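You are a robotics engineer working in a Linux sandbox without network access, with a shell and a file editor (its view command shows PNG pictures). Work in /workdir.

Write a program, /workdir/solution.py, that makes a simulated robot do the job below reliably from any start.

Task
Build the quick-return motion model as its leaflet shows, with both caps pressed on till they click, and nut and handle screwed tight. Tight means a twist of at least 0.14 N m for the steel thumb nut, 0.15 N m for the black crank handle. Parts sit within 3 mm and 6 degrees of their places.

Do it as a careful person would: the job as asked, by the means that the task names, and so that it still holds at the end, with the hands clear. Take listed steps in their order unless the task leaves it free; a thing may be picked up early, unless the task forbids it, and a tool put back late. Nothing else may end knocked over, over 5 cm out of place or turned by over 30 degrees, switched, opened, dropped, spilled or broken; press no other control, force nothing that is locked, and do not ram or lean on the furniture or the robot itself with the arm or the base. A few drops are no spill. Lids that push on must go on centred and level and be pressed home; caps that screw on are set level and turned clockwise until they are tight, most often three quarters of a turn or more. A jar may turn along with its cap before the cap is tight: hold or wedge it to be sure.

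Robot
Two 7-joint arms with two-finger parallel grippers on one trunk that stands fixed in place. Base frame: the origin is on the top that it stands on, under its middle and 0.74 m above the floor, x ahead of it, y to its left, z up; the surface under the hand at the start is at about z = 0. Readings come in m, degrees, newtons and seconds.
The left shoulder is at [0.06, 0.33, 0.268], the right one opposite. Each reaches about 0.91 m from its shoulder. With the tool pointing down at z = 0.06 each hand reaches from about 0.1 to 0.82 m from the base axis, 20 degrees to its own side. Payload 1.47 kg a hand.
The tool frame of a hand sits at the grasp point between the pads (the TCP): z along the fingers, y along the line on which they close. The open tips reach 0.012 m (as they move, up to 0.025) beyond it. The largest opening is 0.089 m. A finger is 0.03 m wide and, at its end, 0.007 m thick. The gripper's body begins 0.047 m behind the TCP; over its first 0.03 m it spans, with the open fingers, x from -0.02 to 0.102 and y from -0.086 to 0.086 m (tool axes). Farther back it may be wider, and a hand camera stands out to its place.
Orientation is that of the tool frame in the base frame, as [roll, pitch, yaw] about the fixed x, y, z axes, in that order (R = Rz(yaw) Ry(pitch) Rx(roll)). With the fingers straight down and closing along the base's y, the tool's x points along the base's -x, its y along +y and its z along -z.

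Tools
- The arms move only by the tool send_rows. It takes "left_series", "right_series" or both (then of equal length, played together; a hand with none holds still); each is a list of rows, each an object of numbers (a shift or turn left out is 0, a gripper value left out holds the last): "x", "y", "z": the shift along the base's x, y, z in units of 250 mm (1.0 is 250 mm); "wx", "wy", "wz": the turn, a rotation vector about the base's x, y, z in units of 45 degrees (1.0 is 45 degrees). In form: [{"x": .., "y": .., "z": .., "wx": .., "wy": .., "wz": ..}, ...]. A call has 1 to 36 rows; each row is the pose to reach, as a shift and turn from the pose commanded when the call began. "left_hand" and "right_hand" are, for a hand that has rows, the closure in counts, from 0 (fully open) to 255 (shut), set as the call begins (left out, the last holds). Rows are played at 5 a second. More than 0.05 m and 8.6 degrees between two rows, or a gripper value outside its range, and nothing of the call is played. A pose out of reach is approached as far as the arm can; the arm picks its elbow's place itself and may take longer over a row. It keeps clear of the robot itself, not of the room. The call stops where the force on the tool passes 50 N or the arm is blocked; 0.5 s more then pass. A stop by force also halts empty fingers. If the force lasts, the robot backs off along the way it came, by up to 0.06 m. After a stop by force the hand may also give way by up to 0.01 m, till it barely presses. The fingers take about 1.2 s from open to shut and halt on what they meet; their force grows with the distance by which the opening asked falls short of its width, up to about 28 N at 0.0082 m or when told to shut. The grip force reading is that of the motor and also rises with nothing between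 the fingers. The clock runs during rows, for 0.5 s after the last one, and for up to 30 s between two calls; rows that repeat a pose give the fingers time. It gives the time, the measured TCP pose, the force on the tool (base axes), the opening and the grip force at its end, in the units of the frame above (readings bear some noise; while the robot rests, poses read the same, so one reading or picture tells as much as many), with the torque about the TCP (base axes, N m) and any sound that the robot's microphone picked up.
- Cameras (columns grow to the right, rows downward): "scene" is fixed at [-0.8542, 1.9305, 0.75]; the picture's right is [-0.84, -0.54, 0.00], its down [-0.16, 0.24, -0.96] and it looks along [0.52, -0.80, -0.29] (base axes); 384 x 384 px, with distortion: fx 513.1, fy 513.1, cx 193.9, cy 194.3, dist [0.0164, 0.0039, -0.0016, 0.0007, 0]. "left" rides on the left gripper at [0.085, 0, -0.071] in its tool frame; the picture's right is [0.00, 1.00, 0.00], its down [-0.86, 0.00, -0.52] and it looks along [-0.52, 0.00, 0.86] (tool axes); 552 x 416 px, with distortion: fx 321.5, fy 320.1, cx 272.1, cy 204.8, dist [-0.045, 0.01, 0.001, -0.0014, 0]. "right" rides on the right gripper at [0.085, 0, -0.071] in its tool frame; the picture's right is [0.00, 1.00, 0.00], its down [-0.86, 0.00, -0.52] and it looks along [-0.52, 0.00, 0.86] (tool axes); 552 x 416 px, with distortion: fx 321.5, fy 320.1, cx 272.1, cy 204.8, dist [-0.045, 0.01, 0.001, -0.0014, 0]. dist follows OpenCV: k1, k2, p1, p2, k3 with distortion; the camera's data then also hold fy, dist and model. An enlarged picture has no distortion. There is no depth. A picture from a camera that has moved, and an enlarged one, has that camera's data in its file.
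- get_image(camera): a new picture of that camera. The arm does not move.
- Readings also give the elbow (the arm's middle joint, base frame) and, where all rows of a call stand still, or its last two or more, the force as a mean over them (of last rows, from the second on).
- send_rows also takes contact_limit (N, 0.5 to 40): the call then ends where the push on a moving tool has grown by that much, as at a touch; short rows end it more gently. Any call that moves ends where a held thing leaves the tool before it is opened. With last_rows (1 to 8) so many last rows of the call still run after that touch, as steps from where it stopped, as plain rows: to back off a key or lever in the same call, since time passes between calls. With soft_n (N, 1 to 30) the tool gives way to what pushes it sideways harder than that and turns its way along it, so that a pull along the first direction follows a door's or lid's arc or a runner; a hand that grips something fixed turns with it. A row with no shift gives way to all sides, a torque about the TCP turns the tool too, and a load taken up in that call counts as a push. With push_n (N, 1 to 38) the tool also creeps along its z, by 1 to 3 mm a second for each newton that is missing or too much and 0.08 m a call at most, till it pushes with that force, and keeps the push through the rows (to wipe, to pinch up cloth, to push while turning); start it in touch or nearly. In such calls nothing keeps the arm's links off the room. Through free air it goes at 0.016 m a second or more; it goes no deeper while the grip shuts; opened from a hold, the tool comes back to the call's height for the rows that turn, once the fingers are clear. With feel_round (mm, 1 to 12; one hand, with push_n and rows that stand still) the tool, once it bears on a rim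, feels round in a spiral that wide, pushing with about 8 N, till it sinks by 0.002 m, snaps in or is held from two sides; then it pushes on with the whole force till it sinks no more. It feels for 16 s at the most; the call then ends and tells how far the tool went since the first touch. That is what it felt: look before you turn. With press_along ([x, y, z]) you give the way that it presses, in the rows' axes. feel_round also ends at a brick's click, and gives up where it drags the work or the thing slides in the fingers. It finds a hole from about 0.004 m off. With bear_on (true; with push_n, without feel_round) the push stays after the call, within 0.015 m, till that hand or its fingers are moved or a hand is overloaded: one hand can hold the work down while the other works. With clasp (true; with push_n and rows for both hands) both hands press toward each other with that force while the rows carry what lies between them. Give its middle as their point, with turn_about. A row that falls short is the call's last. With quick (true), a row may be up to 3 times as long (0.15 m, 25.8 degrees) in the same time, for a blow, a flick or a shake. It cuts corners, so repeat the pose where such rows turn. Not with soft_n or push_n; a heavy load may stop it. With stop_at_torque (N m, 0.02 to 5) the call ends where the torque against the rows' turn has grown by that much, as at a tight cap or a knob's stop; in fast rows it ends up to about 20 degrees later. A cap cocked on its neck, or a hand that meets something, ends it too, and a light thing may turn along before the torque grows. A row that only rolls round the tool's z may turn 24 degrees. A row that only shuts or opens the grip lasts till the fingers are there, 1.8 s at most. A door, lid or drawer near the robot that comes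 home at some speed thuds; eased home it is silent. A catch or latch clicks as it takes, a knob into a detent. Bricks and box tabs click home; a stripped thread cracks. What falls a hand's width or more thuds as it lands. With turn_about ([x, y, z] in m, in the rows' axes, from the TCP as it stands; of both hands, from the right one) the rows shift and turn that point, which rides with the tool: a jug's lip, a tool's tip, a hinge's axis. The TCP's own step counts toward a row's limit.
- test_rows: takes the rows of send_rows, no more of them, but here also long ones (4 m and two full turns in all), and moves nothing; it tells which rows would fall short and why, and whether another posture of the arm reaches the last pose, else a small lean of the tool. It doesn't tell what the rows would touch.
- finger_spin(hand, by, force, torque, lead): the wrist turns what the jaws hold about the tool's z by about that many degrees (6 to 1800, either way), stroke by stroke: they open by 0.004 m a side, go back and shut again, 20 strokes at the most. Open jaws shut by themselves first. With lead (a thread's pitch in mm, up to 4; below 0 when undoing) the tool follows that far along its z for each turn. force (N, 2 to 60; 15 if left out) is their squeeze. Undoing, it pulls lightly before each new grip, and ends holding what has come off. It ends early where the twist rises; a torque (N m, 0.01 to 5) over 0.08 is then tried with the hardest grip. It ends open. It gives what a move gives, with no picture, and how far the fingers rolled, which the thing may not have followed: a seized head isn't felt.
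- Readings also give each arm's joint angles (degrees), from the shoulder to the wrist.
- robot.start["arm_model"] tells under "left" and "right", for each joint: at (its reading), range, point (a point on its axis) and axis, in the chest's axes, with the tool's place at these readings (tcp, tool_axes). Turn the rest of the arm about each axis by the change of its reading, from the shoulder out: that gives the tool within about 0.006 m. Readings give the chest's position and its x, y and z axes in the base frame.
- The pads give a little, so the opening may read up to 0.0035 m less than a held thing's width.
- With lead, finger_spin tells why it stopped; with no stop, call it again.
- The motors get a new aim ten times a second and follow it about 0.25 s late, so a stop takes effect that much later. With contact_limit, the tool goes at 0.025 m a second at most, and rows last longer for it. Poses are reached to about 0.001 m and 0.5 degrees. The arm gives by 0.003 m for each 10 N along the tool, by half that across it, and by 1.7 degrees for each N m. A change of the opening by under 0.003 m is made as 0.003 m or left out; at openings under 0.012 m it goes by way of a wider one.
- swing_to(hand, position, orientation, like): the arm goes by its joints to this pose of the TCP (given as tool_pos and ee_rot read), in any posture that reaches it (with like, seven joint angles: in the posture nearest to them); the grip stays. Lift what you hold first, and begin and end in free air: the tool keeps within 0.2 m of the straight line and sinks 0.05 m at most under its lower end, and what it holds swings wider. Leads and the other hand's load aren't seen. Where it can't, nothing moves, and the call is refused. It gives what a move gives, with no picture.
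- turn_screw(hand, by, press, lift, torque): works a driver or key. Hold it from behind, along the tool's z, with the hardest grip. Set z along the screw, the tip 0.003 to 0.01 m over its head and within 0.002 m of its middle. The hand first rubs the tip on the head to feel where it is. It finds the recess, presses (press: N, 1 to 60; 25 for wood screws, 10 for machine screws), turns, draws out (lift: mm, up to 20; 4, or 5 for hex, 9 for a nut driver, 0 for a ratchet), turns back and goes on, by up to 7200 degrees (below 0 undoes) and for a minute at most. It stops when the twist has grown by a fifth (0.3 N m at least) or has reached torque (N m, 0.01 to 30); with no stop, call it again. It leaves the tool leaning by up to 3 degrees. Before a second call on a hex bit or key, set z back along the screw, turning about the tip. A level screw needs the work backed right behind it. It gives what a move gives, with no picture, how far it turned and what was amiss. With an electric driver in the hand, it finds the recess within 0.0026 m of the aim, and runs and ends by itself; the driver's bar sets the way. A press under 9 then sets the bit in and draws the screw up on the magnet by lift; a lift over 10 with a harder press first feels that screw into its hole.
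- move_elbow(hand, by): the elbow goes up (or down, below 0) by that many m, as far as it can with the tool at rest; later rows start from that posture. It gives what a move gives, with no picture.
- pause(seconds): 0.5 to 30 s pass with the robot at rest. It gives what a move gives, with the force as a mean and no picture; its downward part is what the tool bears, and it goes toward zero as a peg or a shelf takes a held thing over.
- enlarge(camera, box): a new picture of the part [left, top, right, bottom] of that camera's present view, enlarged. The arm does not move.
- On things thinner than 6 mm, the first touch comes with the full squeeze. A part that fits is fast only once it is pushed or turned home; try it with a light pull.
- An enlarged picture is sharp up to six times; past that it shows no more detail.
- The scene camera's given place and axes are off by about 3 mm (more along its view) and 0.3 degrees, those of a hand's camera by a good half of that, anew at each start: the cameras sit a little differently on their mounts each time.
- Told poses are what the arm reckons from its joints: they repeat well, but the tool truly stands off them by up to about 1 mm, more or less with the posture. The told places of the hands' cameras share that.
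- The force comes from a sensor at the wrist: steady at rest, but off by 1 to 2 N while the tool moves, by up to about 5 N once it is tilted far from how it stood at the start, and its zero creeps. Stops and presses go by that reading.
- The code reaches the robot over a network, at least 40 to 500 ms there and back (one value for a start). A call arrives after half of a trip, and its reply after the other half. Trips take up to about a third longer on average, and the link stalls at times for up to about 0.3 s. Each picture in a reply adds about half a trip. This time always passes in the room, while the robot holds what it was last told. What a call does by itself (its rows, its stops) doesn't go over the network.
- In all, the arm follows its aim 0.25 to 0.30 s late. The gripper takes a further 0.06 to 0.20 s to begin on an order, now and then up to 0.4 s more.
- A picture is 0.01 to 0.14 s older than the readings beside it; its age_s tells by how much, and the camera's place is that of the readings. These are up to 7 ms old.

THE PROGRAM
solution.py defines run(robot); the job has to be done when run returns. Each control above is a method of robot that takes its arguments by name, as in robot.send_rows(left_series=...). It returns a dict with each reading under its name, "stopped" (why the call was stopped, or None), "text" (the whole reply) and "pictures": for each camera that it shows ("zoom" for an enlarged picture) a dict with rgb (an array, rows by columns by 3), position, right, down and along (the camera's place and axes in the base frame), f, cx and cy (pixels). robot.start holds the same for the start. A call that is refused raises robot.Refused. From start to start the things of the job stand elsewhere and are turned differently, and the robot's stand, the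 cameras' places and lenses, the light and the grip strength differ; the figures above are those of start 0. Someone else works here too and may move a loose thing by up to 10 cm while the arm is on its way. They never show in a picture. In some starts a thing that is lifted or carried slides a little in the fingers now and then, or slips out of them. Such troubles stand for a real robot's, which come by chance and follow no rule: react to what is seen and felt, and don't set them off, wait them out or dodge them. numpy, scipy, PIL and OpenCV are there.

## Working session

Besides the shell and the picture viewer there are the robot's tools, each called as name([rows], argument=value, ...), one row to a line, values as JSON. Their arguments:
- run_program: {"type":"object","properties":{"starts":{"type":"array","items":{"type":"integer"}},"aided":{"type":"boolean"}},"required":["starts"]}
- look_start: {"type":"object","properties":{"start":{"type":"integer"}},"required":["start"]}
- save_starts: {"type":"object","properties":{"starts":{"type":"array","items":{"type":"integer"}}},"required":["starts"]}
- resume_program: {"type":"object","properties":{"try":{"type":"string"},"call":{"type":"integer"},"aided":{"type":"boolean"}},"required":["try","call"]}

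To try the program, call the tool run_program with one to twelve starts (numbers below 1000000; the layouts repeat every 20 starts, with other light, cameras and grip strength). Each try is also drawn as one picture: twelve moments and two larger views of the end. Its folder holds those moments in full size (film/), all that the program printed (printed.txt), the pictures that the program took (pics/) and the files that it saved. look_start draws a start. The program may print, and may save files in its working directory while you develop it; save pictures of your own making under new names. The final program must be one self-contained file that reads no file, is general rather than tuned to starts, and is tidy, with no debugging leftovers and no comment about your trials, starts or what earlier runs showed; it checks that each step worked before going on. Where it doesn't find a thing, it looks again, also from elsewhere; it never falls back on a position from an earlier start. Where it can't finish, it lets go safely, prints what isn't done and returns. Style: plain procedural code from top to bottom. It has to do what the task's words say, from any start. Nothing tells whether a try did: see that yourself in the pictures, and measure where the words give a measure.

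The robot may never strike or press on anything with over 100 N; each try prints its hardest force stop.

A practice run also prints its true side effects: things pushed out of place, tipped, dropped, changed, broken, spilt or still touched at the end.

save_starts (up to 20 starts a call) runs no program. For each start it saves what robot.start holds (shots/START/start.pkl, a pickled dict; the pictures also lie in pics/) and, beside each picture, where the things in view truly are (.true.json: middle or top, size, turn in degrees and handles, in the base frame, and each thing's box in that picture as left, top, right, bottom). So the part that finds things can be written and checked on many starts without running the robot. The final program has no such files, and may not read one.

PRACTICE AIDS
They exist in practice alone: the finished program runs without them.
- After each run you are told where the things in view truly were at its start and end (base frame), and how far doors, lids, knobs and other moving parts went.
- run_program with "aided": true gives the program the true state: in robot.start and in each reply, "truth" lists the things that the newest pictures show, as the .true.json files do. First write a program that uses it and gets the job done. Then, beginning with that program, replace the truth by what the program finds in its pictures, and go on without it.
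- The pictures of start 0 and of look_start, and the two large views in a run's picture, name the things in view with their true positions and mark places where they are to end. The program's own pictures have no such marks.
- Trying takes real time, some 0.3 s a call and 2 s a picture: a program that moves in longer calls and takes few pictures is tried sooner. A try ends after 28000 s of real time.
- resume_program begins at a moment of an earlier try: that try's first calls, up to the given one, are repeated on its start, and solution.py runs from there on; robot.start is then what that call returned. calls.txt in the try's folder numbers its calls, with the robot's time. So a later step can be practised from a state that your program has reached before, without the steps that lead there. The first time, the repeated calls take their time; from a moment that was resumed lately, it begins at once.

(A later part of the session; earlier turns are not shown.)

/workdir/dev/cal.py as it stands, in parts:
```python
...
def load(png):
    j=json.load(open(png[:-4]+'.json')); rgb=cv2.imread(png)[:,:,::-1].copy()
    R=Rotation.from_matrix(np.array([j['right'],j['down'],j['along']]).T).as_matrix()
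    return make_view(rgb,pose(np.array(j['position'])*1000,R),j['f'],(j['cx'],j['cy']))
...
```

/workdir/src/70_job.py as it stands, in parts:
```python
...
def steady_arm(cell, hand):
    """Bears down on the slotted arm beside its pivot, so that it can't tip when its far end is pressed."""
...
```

```bash
cd /workdir && cut -c1-270 runs/024_start9/log.txt | grep -v "adjust True\|  load e"
```

```text
 311    0 STEP link 0
 315  489  inspect link True [ 271.5 -583.1   20.8] s0.58 err [ 0.5 -0.1 -0.2] tilt 0/0 cpu 0.6
 315  489  plan right cost 0.83 open +11 pitch 0 lean 0 yaw 0 at [ 0.  0. -5.] cpu 0.2
 321  500   advance left 0.0 F [ 0.1 -0.1  0.6] off [-0.18, -0.06]
 325  506  pick True w 17.6/18.0
 327  510   seat True board e0.57 d[ 0.4 -0.4 -0.3] cpu 0.0
 331  520   advance left 1.7 F [-0.8  0.5  4.7] off [0.02, -0.22]
 332  524    . send_rows {'push_n': 35, 'bear_on': True} |  {} z 68.8 F [-9.9, 13.5, 35.1] M [0.49, 0.18, 0.06] w 0.0 yaw 12.5
 332  524   steady True height -0.3 [-9.9 13.5 35.1]
 338  528   seat True board e0.59 d[ 0.  -0.3  0.1] d arm e0.67 d[ 0.5 -0.4  0.1] ram e0.48 d[0.1 0.7 0.3] cpu 0.2
 342  537   advance left 0.9 F [0.1 0.3 2.4] off [0.01, -0.48]
 342  537   slide_on True short 0 height -1.1 goal z 66.2 err [0.3 0.3 0.8] tilt 0/0
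 349  546   true_pose e0.63 d [ 0.  -0.5 -1.2] [ 0.3  0.5 -0.1] err [ 0.3 -0.2 -0.4] tilt 1/0 arm [0]
 349  546  seated True e0.47 d [ 1.3 -0.5 -0. ] truth vs seat err [0.3 0.3 0.8] tilt 0/0
 351  550 STEP push cap 0
 355  555  inspect push cap True [496.9  54.1  15.1] s0.37 err [-0.1  0.1  0.1] tilt 0/0 cpu 0.6
 355  555  plan right cost 0.96 open +18 pitch 0 lean 0 yaw 45 at [0.  0.  1.5] cpu 0.6
 362  571   advance left 0.5 F [0.2 0.1 0.5] off [0.03, -0.06]
 366  577  pick True w 16.1/16.0
 369  583   seat True board e0.51 d[ 0.3  0.1 -0.2] cpu 0.0
 373  592   advance left 1.9 F [-0.5  0.9  4.8] off [0.59, -0.07]
 374  595    . send_rows {'push_n': 35, 'bear_on': True} |  {} z 68.7 F [-10.0, 14.4, 36.7] M [0.49, 0.3, 0.1] w 0.0 yaw 12.6
 374  595   steady True height -0.2 [-10.   14.4  36.7]
 378  600   seat True board e0.60 d[ 0.1 -0.1  0.4] ram e0.64 d[ 0.1 -0.8 -0.5] link e0.65 d[-1.1 -0.2 -0.4] cpu 0.2
 382  607    . send_rows {'contact_limit': 5} | row 16 (right hand): TOUCH {} z 80.8 F [0.0, 0.2, 0.7] M [-0.04, 0.01, 0.0] w 16.1 yaw 14.9
 382  607   advance left 2.8 F [0.  0.2 0.7] off [1.01, -0.03]
 382  607   slide_on True short 0 height 0.8 goal z 80.0 err [-0.5  0.1 -0.6] tilt 0/0
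 387  617    . send_rows {'contact_limit': 4} | row 12 (right hand): TOUCH {} z 90.0 F [-0.3, 0.4, 0.8] M [-0.07, -0.04, 0.0] w 0.0 yaw 14.9
 387  617   advance left 2.3 F [-0.3  0.4  0.8] off [0.73, -0.21]
 388  619    . send_rows {'push_n': 8} |  {} z 89.6 F [-1.2, -0.9, 7.0] M [-0.09, -0.03, 0.0] w 0.0 yaw 14.9
 389  622    . send_rows {'push_n': 12} |  {} z 89.4 F [-2.8, 0.1, 11.7] M [-0.08, -0.01, 0.0] w 0.0 yaw 14.9
 390  624    . send_rows {'push_n': 16} |  {'heard': 'snap'} z 88.3 F [-3.7, 0.1, 15.7] M [-0.06, 0.1, 0.0] w 0.0 yaw 14.9
 390  624   press_on True height -1.4
 396  631   true_pose e0.64 d [ 0.9 -0.4 -0.8] [-0.1 -0.3 -0.1] err [-0.6 -0.3 -0.4] tilt 0/0 arm [0]
 396  631  seated True e0.06 d [ 1.1 -0.7 -0. ] truth vs seat err [-1.5  0.1  0.4] tilt 0/0
 398  635 STEP push cap 1
 402  640  inspect push cap True [474.6 206.2  15.2] s0.42 err [-0.4  0.2  0.2] tilt 0/0 cpu 0.7
 402  640  plan right cost 1.29 open +18 pitch 0 lean 0 yaw 59 at [0.  0.  1.5] cpu 0.4
 409  656   advance left 0.1 F [-0.1  0.3  0.5] off [-0.15, -0.11]
 413  662  pick True w 16.1/16.0
 416  668   seat True board e0.57 d[ 0.1 -0.6 -0.1] cpu 0.1
 420  678   advance left 1.9 F [-0.3  0.5  5. ] off [0.46, -0.42]
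 421  681    . send_rows {'push_n': 35, 'bear_on': True} |  {} z 69.0 F [-8.9, 13.4, 34.6] M [0.48, 0.34, 0.04] w 0.0 yaw 12.3
 421  681   steady True height -0.1 [-8.9 13.4 34.6]
 425  684   seat True board e0.00 d[ 0. -0. -0.] d arm e0.70 d[ 0.1 -0.3 -0.7] link e0.60 d[ 0.9  0.4 -0.8] cpu 0.1
 429  694    . send_rows {'contact_limit': 5} | row 16 (right hand): TOUCH {} z 80.1 F [0.4, 1.0, 1.1] M [-0.04, -0.06, 0.0] w 16.1 yaw 30.0
 429  694   advance left 2.8 F [0.4 1.  1.1] off [0.74, 0.32]
 429  694   slide_on True short 0 height 0.8 goal z 79.3 err [-0.6 -0.3 -0.6] tilt 0/0
 434  703    . send_rows {'contact_limit': 4} | row 13 (right hand): TOUCH {} z 89.6 F [-0.2, 0.5, 0.5] M [-0.07, -0.03, 0.0] w 0.0 yaw 30.0
 434  703   advance left 1.9 F [-0.2  0.5  0.5] off [-0.3, -0.19]
 435  705    . send_rows {'push_n': 8} |  {} z 88.9 F [-2.7, 1.0, 8.8] M [-0.07, 0.06, 0.0] w 0.0 yaw 30.0
 436  708    . send_rows {'push_n': 12} |  {} z 88.1 F [-3.3, -0.9, 13.1] M [-0.14, 0.11, 0.0] w 0.0 yaw 29.9
 437  710    . send_rows {'push_n': 16} |  {} z 87.4 F [-2.9, -1.0, 14.9] M [-0.16, 0.05, -0.01] w 0.0 yaw 29.9
 438  713    . send_rows {'push_n': 20} |  {} z 86.1 F [-3.5, -0.4, 19.9] M [-0.15, 0.09, 0.0] w 0.0 yaw 30.0
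 439  715    . send_rows {'push_n': 25} |  {'heard': 'snap'} z 84.9 F [-3.5, -0.8, 24.5] M [-0.15, 0.16, 0.01] w 0.0 yaw 30.0
 439  715   press_on True height -4.8
 445  722   true_pose e0.69 d [1.8 0.4 0.2] [ 0.1 -0.2 -0. ] err [0.2 0.1 0.7] tilt 0/0 arm [0]
 445  722  seated True e0.09 d [1.8 0.4 0. ] truth vs seat err [-1.6 -0.3  0.4] tilt 0/0
 447  726 STEP crank handle 0
 451  731  inspect crank handle True [514.7 151.5  18.9] s0.58 err [-0.3  0.5 -0.1] tilt 0/0 cpu 1.1
 451  731  plan left cost 0.76 open +17 pitch 0 lean 0 yaw -15 at [0.  0.  1.8] cpu 0.3
 457  742   advance left 0.3 F [ 0.3 -0.4  0.8] off [0.03, -0.35]
 461  748  pick True w 25.3/25.8
 466  756   seat True board e0.67 d[ 0.3 -0.1  0.2] wheel e0.62 d[1.1 0.7 0.4] cpu 0.1
 470  764    . send_rows {'contact_limit': 5} | row 17 (left hand): TOUCH {} z 76.6 F [0.3, -0.2, 1.2] M [0.03, 0.06, 0.04] w 25.3 yaw -60.1
 470  764   advance left 4.3 F [ 0.3 -0.2  1.2] off [0.28, -0.25]
 470  764   slide_on True short 0 height 2.3 goal z 74.3 err [-0.1  0.6 -3. ] tilt 0/0
 471  829    . finger_spin {'hand': 'left', 'by': 1800, 'force': 25, 'torque': 0.25, 'lead': 1} |  {'fingers rolled': '1080.0', 'strokes': '7'} z 74.3 F [0.1, -1.0, 0.8] M [0.15, 0.01, 0.04] w 38.5 yaw 119.7
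 471  829       ['fingers rolled: 1080.0', 'strokes: 7']
 472  851    . finger_spin {'hand': 'left', 'by': 1800, 'force': 25, 'torque': 0.25, 'lead': 1} | the twist at the wrist rose to the torque asked for {'fingers rolled': '10.0', 'strokes': '2'} z 74.5 F [-0.1, -0.7, 0.5] M [0.11, -0.03, 0.04] w 38.5 yaw -77.1
 472  851       ['fingers rolled: 10.0', 'strokes: 2', 'stopped: the twist at the wrist rose to the torque asked for']
 472  851   screw_on True sank 2.1
 479  860   true_pose e0.62 d [-0.6 -0.7 -1.3] [0.1 0.3 0.1] err [-0.7  0.9 -1.3] tilt 0/0 arm [1]
 479  860  seated True e0.13 d [-1.  -1.1 -0. ] truth vs seat err [-0.1  1.6  0. ] tilt 0/0
 479  860 STEP thumb nut 0
 483  866  inspect thumb nut True [382.9  69.3  14.8] s0.54 err [-0.1  0.3 -0.2] tilt 0/0 cpu 1.3
 483  866  plan right cost 0.32 open +18 pitch 0 lean 0 yaw 45 at [0. 0. 2.] cpu 0.3
 490  882   advance left -0.3 F [-0.2  0.7  0.4] off [-0.53, 0.12]
 494  888  pick True w 22.0/21.4
 498  892   seat True board e0.65 d[-0.2 -0.2  0. ] cpu 0.1
 502  898    . send_rows {'contact_limit': 5} | row 11 (right hand): TOUCH {} z 78.5 F [0.4, 1.8, -1.7] M [-0.08, -0.09, -0.01] w 22.0 yaw 45.0
 502  898   advance left 7.8 F [ 0.4  1.8 -1.7] off [0.4, 0.46]
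 502  898   slide_on True short 0 height 5.8 goal z 72.7 err [-0.2  0.1 -4.6] tilt 0/0
 503  962    . finger_spin {'hand': 'right', 'by': 1800, 'force': 25, 'torque': 0.25, 'lead': 1} |  {'fingers rolled': '1050.0', 'strokes': '7'} z 75.7 F [0.1, 1.2, 0.9] M [-0.19, 0.01, -0.01] w 32.8 yaw -105.1
 503  962       ['fingers rolled: 1050.0', 'strokes: 7']
 504 1024    . finger_spin {'hand': 'right', 'by': 1800, 'force': 25, 'torque': 0.25, 'lead': 1} |  {'fingers rolled': '900.0', 'strokes': '6'} z 72.8 F [0.1, 0.8, 0.9] M [-0.13, 0.01, 0.0] w 32.8 yaw -105.0
 504 1024       ['fingers rolled: 900.0', 'strokes: 6']
 505 1070    . finger_spin {'hand': 'right', 'by': 1800, 'force': 25, 'torque': 0.25, 'lead': 1} | the twist at the wrist rose to the torque asked for {'fingers rolled': '363.0', 'strokes': '5'} z 71.6 F [-0.4, 0.8, 0.7] M [-0.12, -0.06, -0.02] w 33.7 yaw 47.9
 505 1070       ['fingers rolled: 363.0', 'strokes: 5', 'stopped: the twist at the wrist rose to the torque asked for']
 505 1070   screw_on True sank 6.9
 512 1078   true_pose e0.63 d [-0.4 -0.  -1.6] [ 0.5 -0.1  0.2] err [-0.7  0.1 -0.2] tilt 0/0 arm [0]
 512 1078  seated True e0.19 d [ 0.4  0.1 -0. ] truth vs seat err [-0.2  0.1  1.4] tilt 0/0
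 512 1078 STEP double arrow 0
 518 1084  inspect double arrow True [ 496.5 -587.6   12.7] s0.67 err [-0.5  0.4 -1.3] tilt 0/0 cpu 0.6
 518 1084  plan right cost 1.34 open +18 pitch 0 lean 0 yaw -77 at [0.  0.  3.5] cpu 0.1
 525 1096   advance left 0.3 F [-0.3  0.9  1.1] off [0.1, -0.19]
 530 1102  pick True w 13.2/13.0
 534 1109   seat True board e0.61 d[-0.   0.3 -0.1] cpu 0.1
 539 1117    . send_rows {'contact_limit': 5} | row 10 (right hand): TOUCH {} z 52.4 F [-1.1, 0.6, 1.3] M [-0.12, -0.05, 0.0] w 12.8 yaw 0.2
 539 1117   advance left 9.7 F [-1.1  0.6  1.3] off [-0.22, 0.26]
 540 1120    . send_rows {'push_n': 10} |  {} z 43.9 F [-5.7, -0.1, 13.2] M [-0.07, 0.12, -0.11] w 12.8 yaw 0.1
 540 1120   slide_on True short 0 height -0.8 goal z 44.7 err [-0.5  0.5  0. ] tilt 0/0
 549 1129   true_pose e0.70 d [ 0.7 -0.4  0.2] [ 0.1 -0.   0. ] err [0.2 0.1 0.2] tilt 0/0 arm [0]
 549 1129  seated True e0.47 d [ 0.5 -0.3 -0. ] truth vs seat err [-0.5  0.5  0. ] tilt 0/0
 549 1129 STEP curved arrow 0
 553 1136  inspect curved arrow True [ 407.9 -507.1   13.4] s0.70 err [-0.1 -0.1 -0.6] tilt 0/0 cpu 0.6
 553 1136  plan right cost 2.11 open +18 pitch 0 lean 0 yaw -166 at [-26.7 -57.3   2.5] cpu 0.7
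 559 1150   advance left 0.1 F [-0.3  0.8  0.7] off [0.25, -0.06]
 563 1156  pick True w 15.2/14.6
 568 1163   seat True board e0.45 d[-0.1 -0.1 -0.1] cpu 0.3
 572 1171   advance left 1.7 F [-1.1  0.4  3.5] off [0.23, 0.37]
 572 1171   slide_on True short 1 height -0.3 goal z 43.6 err [-0.3 -0.2 -0.3] tilt 0/0
 579 1179   true_pose e0.71 d [-0.2  0.4 -0.2] [ 0.7 -0.  -0.5] err [-0.5  0.1 -0.5] tilt 1/0 arm [0]
 579 1179  seated True e0.65 d [-0.1  0.5 -0. ] truth vs seat err [-0.3 -0.2 -0.3] tilt 0/0
 579 1179 END real 1350 cpu 19 rss 248
```

View /workdir/runs/024_start9/film.png

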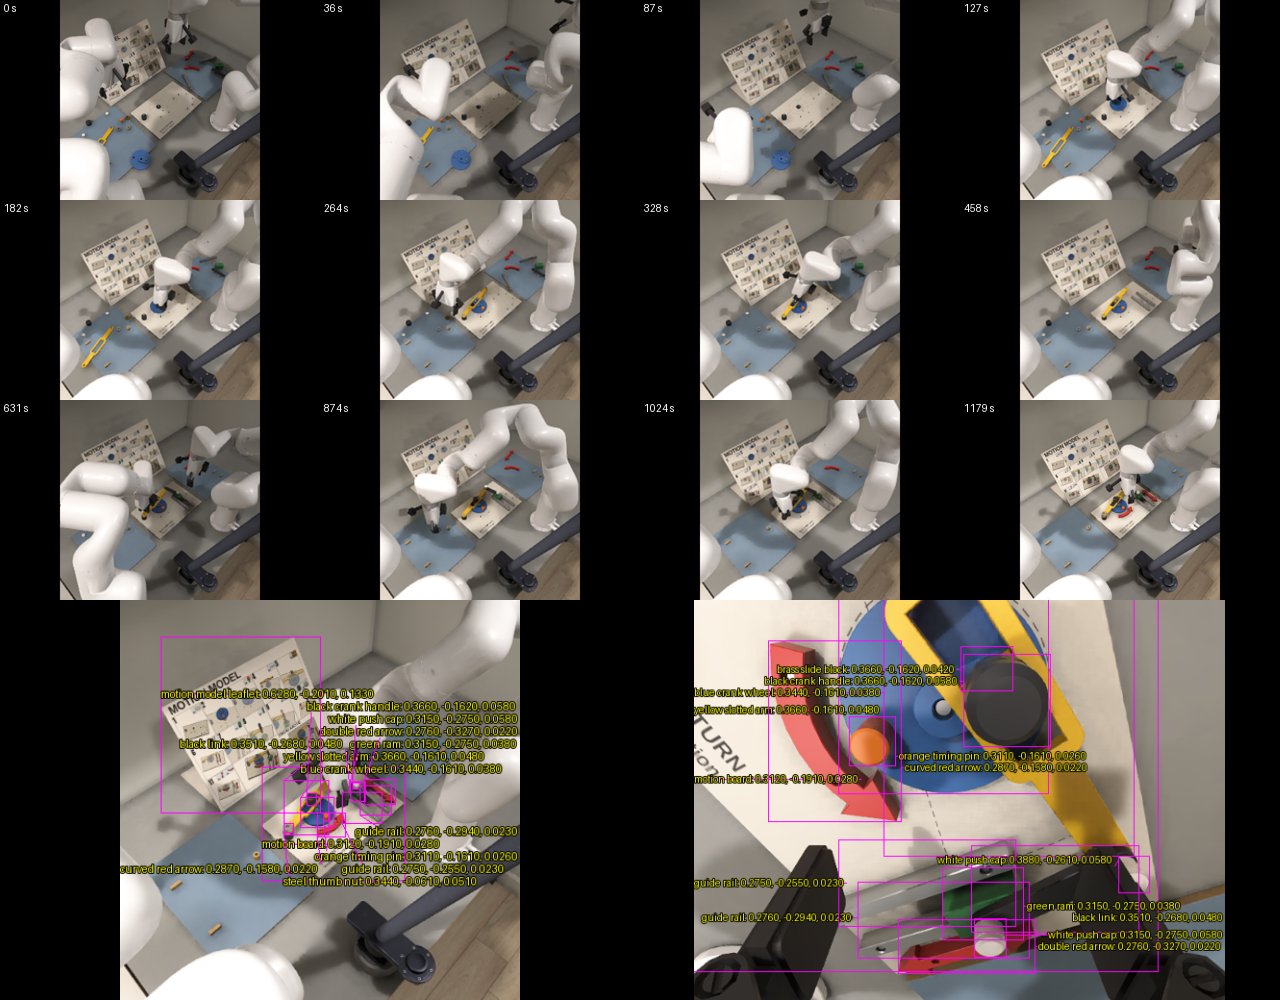

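```bash
cd /workdir
cat dev/p1.py; cat dev/mock.py; ls runs/017* runs/018* runs/019* -d; python3 - <<'EOF'
import pickle,glob
d=pickle.load(open(sorted(glob.glob('/workdir/runs/024_start9/k*seated_curved*'))[0],'rb'))
print([t for t in d['truth'] if 'nut' in t['name'] or 'handle' in t['name'] or 'cap' in t['name']])
EOF
cat dev/conf_insp.py
```

```text
exec(open('/workdir/dev/lib.py').read())
KINDS={k.name:k for k in list(NAMES.values())+[REST,HOLDER]}
def cell_of(s):
    cell=new_cell(Record(start=start_of(0))); f=pickle.load(open(f'data/found{s}.pkl','rb'))
    cell.things=[Record(kind=KINDS[n],pose=p,placed=False) for n,p,_ in f]; cell.board=cell.things[0]; cell.middle=cell.board.pose[1,3]; cell.wall=cell.middle-630
    cell.leaflet=pose((530,cell.middle,0)); cell.leaflet_reach=235
    for t in cell.things[1:]:
        if not t.kind.fixed: t.pose=shifted(t.pose,-Z*min(0,height_over_floor(cell.things,t.kind,t.pose)))
    return cell
if __name__=='__main__':
  for s in map(int,sys.argv[1:]):
    cell=cell_of(s); out=[]
    for k,n in STEPS:
        th=[t for t in cell.things if t.kind is k and not t.placed][0]; seat=seat_of(cell,k,n); t=time.time(); p=plan_pick(cell,th,seat)
        if p is None: out.append('%s NONE(%.0f) %.0fs'%(k.name[-5:],tilt_of(th.pose),time.time()-t))
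        else:
            w=seating(p.hand,k,inverse(p.frame),p.width,seat,surroundings([o for o in cell.things if o is not th],seat.pose[:3,3]),reach_checker(cell))
            out.append('%s %s%.1f+%d p%.0f %s %.0fs'%(k.name[-5:],p.hand.name[0],p.cost,p.opening-p.width,lean_of(p.frame),'LAY(%.0f)'%tilt_of(th.pose) if w is None else 's%d'%w.short,time.time()-t))
        th.pose=seat.pose; th.placed=True
    print(s,' | '.join(out))
# kinematic stand-in: no vision, no physics
__name__='x'; exec(open('/workdir/dev/p1.py').read())
class Mock:
    class Refused(Exception): pass
    def __init__(s,cell): s.cell=cell; s.n=0; s.dist=0
    def swing_to(s,hand,position,orientation,like):
        h=s.cell.hands[hand=='right']; s.dist+=np.abs(np.array(like)-h.joints).max(); h.joints=np.array(like); h.tool=arm_chain(h,h.joints)[0]; s.n+=1; return dict(stopped=None)
def take_readings(cell,r):
    if 'left_tool_pos' in r:
        for h in cell.hands: h.joints=np.array(r[h.name+'_joint angles']); h.tool=arm_chain(h,h.joints)[0]; h.width=OPEN; h.force=np.zeros(3)
    return r
OUT=[]
def move(cell,hand,goal,step=30,width=None,rest=0,**o):
    q=posture(hand,goal,near=hand.joints,slack=0)
    if q is None: OUT.append('[NOIK %s]'%hand.joints.round())
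    else:
        hand.joints=q; g=room_gap(cell,hand,q,hand.width); a=arms_gap(hand,q,other_hand(cell,hand),other_hand(cell,hand).joints)
        if g<0 or a<5: OUT.append('[gap %.0f %.0f]'%(g,a))
    hand.tool=goal
    if width is not None: hand.width=width if width>0 else cell.want
    return dict(stopped=None,text='click')
def look(cell,hand,*a): return Record(camera=camera_of(hand,hand.tool))
def refine(model,frame,*a,**k): return frame
def support(*a): return Record(edges=1,score=1)
def inspect(cell,thing): return bool(close_views(cell,place(thing.pose,thing.kind.cloud[::10]),32,3.5)) or OUT.append('[NOVIEW]') or True
def measure_load(cell,hand): return hand.load is not None
def screw_on(cell,hand,seat,tool): advance(cell,hand,tool,30,4); return True
def wrap(name):
    def deco(w):
        f=globals()[name]; globals()[name]=lambda *a,**k:w(f,*a,**k)
    return deco
@wrap('pick')
def _(f,cell,thing,p):
    cell.want=p.width; OUT.append('%s%.1f'%(p.hand.name[0],p.cost)+('+%d'%round(p.opening-p.width) if p.opening-p.width<17 else '')+('p%.0f'%lean_of(p.frame) if lean_of(p.frame)>1 else '')); return f(cell,thing,p)
@wrap('travel')
def _(f,cell,hand,goal,*a):
    r=f(cell,hand,goal,*a)
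    if not r: OUT.append('[T %s %s]'%(hand.name[0],goal[:3,3].round())); cell.failed=(hand,goal)
    return r
@wrap('put_down')
def _(f,cell,hand):
    th=hand.load; r=f(cell,hand); OUT.append('lay' if r else '[NOLAY]')
    if r:
        t=tilt_of(th.pose); z=th.pose[:3,2]; w=Z if t<45 else -Z if t>135 else unit(z*(1,1,0)); th.pose=turned_about(th.pose,middle_of(th),turn_onto(z,w)); th.pose=shifted(th.pose,-Z*height_over_floor(standing(cell),th.kind,th.pose)); OUT.append('%.0f'%t)
    return r
for s in map(int,sys.argv[1:]):
    cell=cell_of(s); cell.robot=Mock(cell); OUT.clear(); t=time.time()
    for k,n in STEPS:
        OUT.append('| '+k.name.split()[-1][:3]); t1=time.time()
        if not fit_part(cell,k,n):
            th=[t for t in cell.things if t.kind is k and not t.placed][0]; OUT.append('FAIL(%.0f at %s)'%(tilt_of(th.pose),middle_of(th).round())); th.pose=seat_of(cell,k,n).pose; th.placed=True
            for h in cell.hands: h.load=None; h.width=OPEN
        if time.time()-t1>12: OUT.append('%.0fs'%(time.time()-t1))
    o=[]
    for x in OUT:
        if x not in o[-4:] or x[0]=='|': o.append(x)
    print(s%20,'%.0fs %d'%(time.time()-t,cell.robot.n),' '.join(o),flush=True)
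runs/017_start0
runs/017_start1
runs/017_start2
runs/017_start3
runs/017_start4
runs/017_start5
runs/018_start10
runs/018_start11
runs/018_start12
runs/018_start6
runs/018_start7
runs/018_start8
runs/018_start9
runs/019_start13
runs/019_start14
runs/019_start15
runs/019_start16
runs/019_start17
runs/019_start18
runs/019_start19
[{'name': 'white push cap', 'centre': [0.315, -0.275, 0.058], 'size': [0.016, 0.016, 0.013], 'yaw': -160.0, 'tilt': 0, 'foot_top_z': [0.051, 0.064]}, {'name': 'white push cap', 'centre': [0.388, -0.261, 0.058], 'size': [0.016, 0.016, 0.013], 'yaw': 30.0, 'tilt': 0, 'foot_top_z': [0.051, 0.064]}, {'name': 'steel thumb nut', 'centre': [0.344, -0.061, 0.051], 'size': [0.022, 0.022, 0.013], 'yaw': -144.0, 'tilt': 0, 'foot_top_z': [0.045, 0.058]}, {'name': 'black crank handle', 'centre': [0.366, -0.162, 0.058], 'size': [0.026, 0.026, 0.022], 'yaw': 120.0, 'tilt': 0, 'foot_top_z': [0.047, 0.069]}]
def run_insp(robot):
    cell=new_cell(robot); take_stock(cell)
    s=int(os.getcwd().split('start')[-1])%20; ts=json.load(open('/workdir/data/truth%d.json'%s)); used=[]
    for th in cell.things[:14]:
        tr=[t for t in ts if TN.get(t['name']) is th.kind and t not in used]
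        if not tr: say('no truth',th.kind.name); continue
        t=min(tr,key=lambda t:0 if th.pose is None else np.linalg.norm(np.array(t['centre'])*1000-middle_of(th))); used.append(t); c=np.array(t['centre'])*1000
        if th.pose is None or np.linalg.norm(c-middle_of(th))>15:
            say('SURVEY MISSED',th.kind.name,c,None if th.pose is None else middle_of(th)); R=turn(Z,t['yaw']); th.pose=pose(c-R@th.kind.model.centre,R)
        inspect(cell,th)
    checkpoint(cell,'final.pkl')
import json
```

```bash
cd /workdir && wc -l src/* && ls dev runs
```

```text
   217 src/10_geom.py
   133 src/20_parts.py
   141 src/30_fit.py
   330 src/35_search.py
   195 src/40_arm.py
   131 src/45_travel.py
   122 src/50_look.py
   225 src/55_stock.py
   168 src/60_grasp.py
   125 src/65_handle.py
   305 src/70_job.py
  2092 total
dev:
all3.sh
base.py
build.sh
c1.py
c10.py
c2.py
c3.py
c4.py
c5.py
c6.py
c7.py
c8.py
c9.py
cal.py
conf.py
conf_insp.py
d1.py
d2.py
d3.py
d4.py
d5.py
ed.py
grid.py
i1.py
i2.py
i3.py
i4.py
insp.sh
lib.py
m.py
mock.py
p1.py
p2.py
par.py
s1.py
s2.py
s3.py
s4.py
show.py
t_acc.py
t_common.py
t_log.py
t_survey.py
v1.py
v2.py
v3.py

runs:
002_start1
003_start0
004_start0
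005_start0
006_start0
007_start0
007_start1
007_start11
007_start17
008_start0
009_start20
009_start32
010_start20
010_start32
011_start20
012_start20
013_start20
013_start21
013_start22
013_start23
013_start24
013_start25
013_start26
013_start27
013_start28
013_start29
014_start30
014_start31
014_start32
014_start33
014_start34
014_start35
014_start36
014_start37
014_start38
014_start39
015_start15
016_start15
017_start0
017_start1
017_start2
017_start3
017_start4
017_start5
018_start10
018_start11
018_start12
018_start6
018_start7
018_start8
018_start9
019_start13
019_start14
019_start15
019_start16
019_start17
019_start18
019_start19
020_start15
021_start15
022_start15
022_start16
022_start4
022_start9
023_start13
024_start9
```

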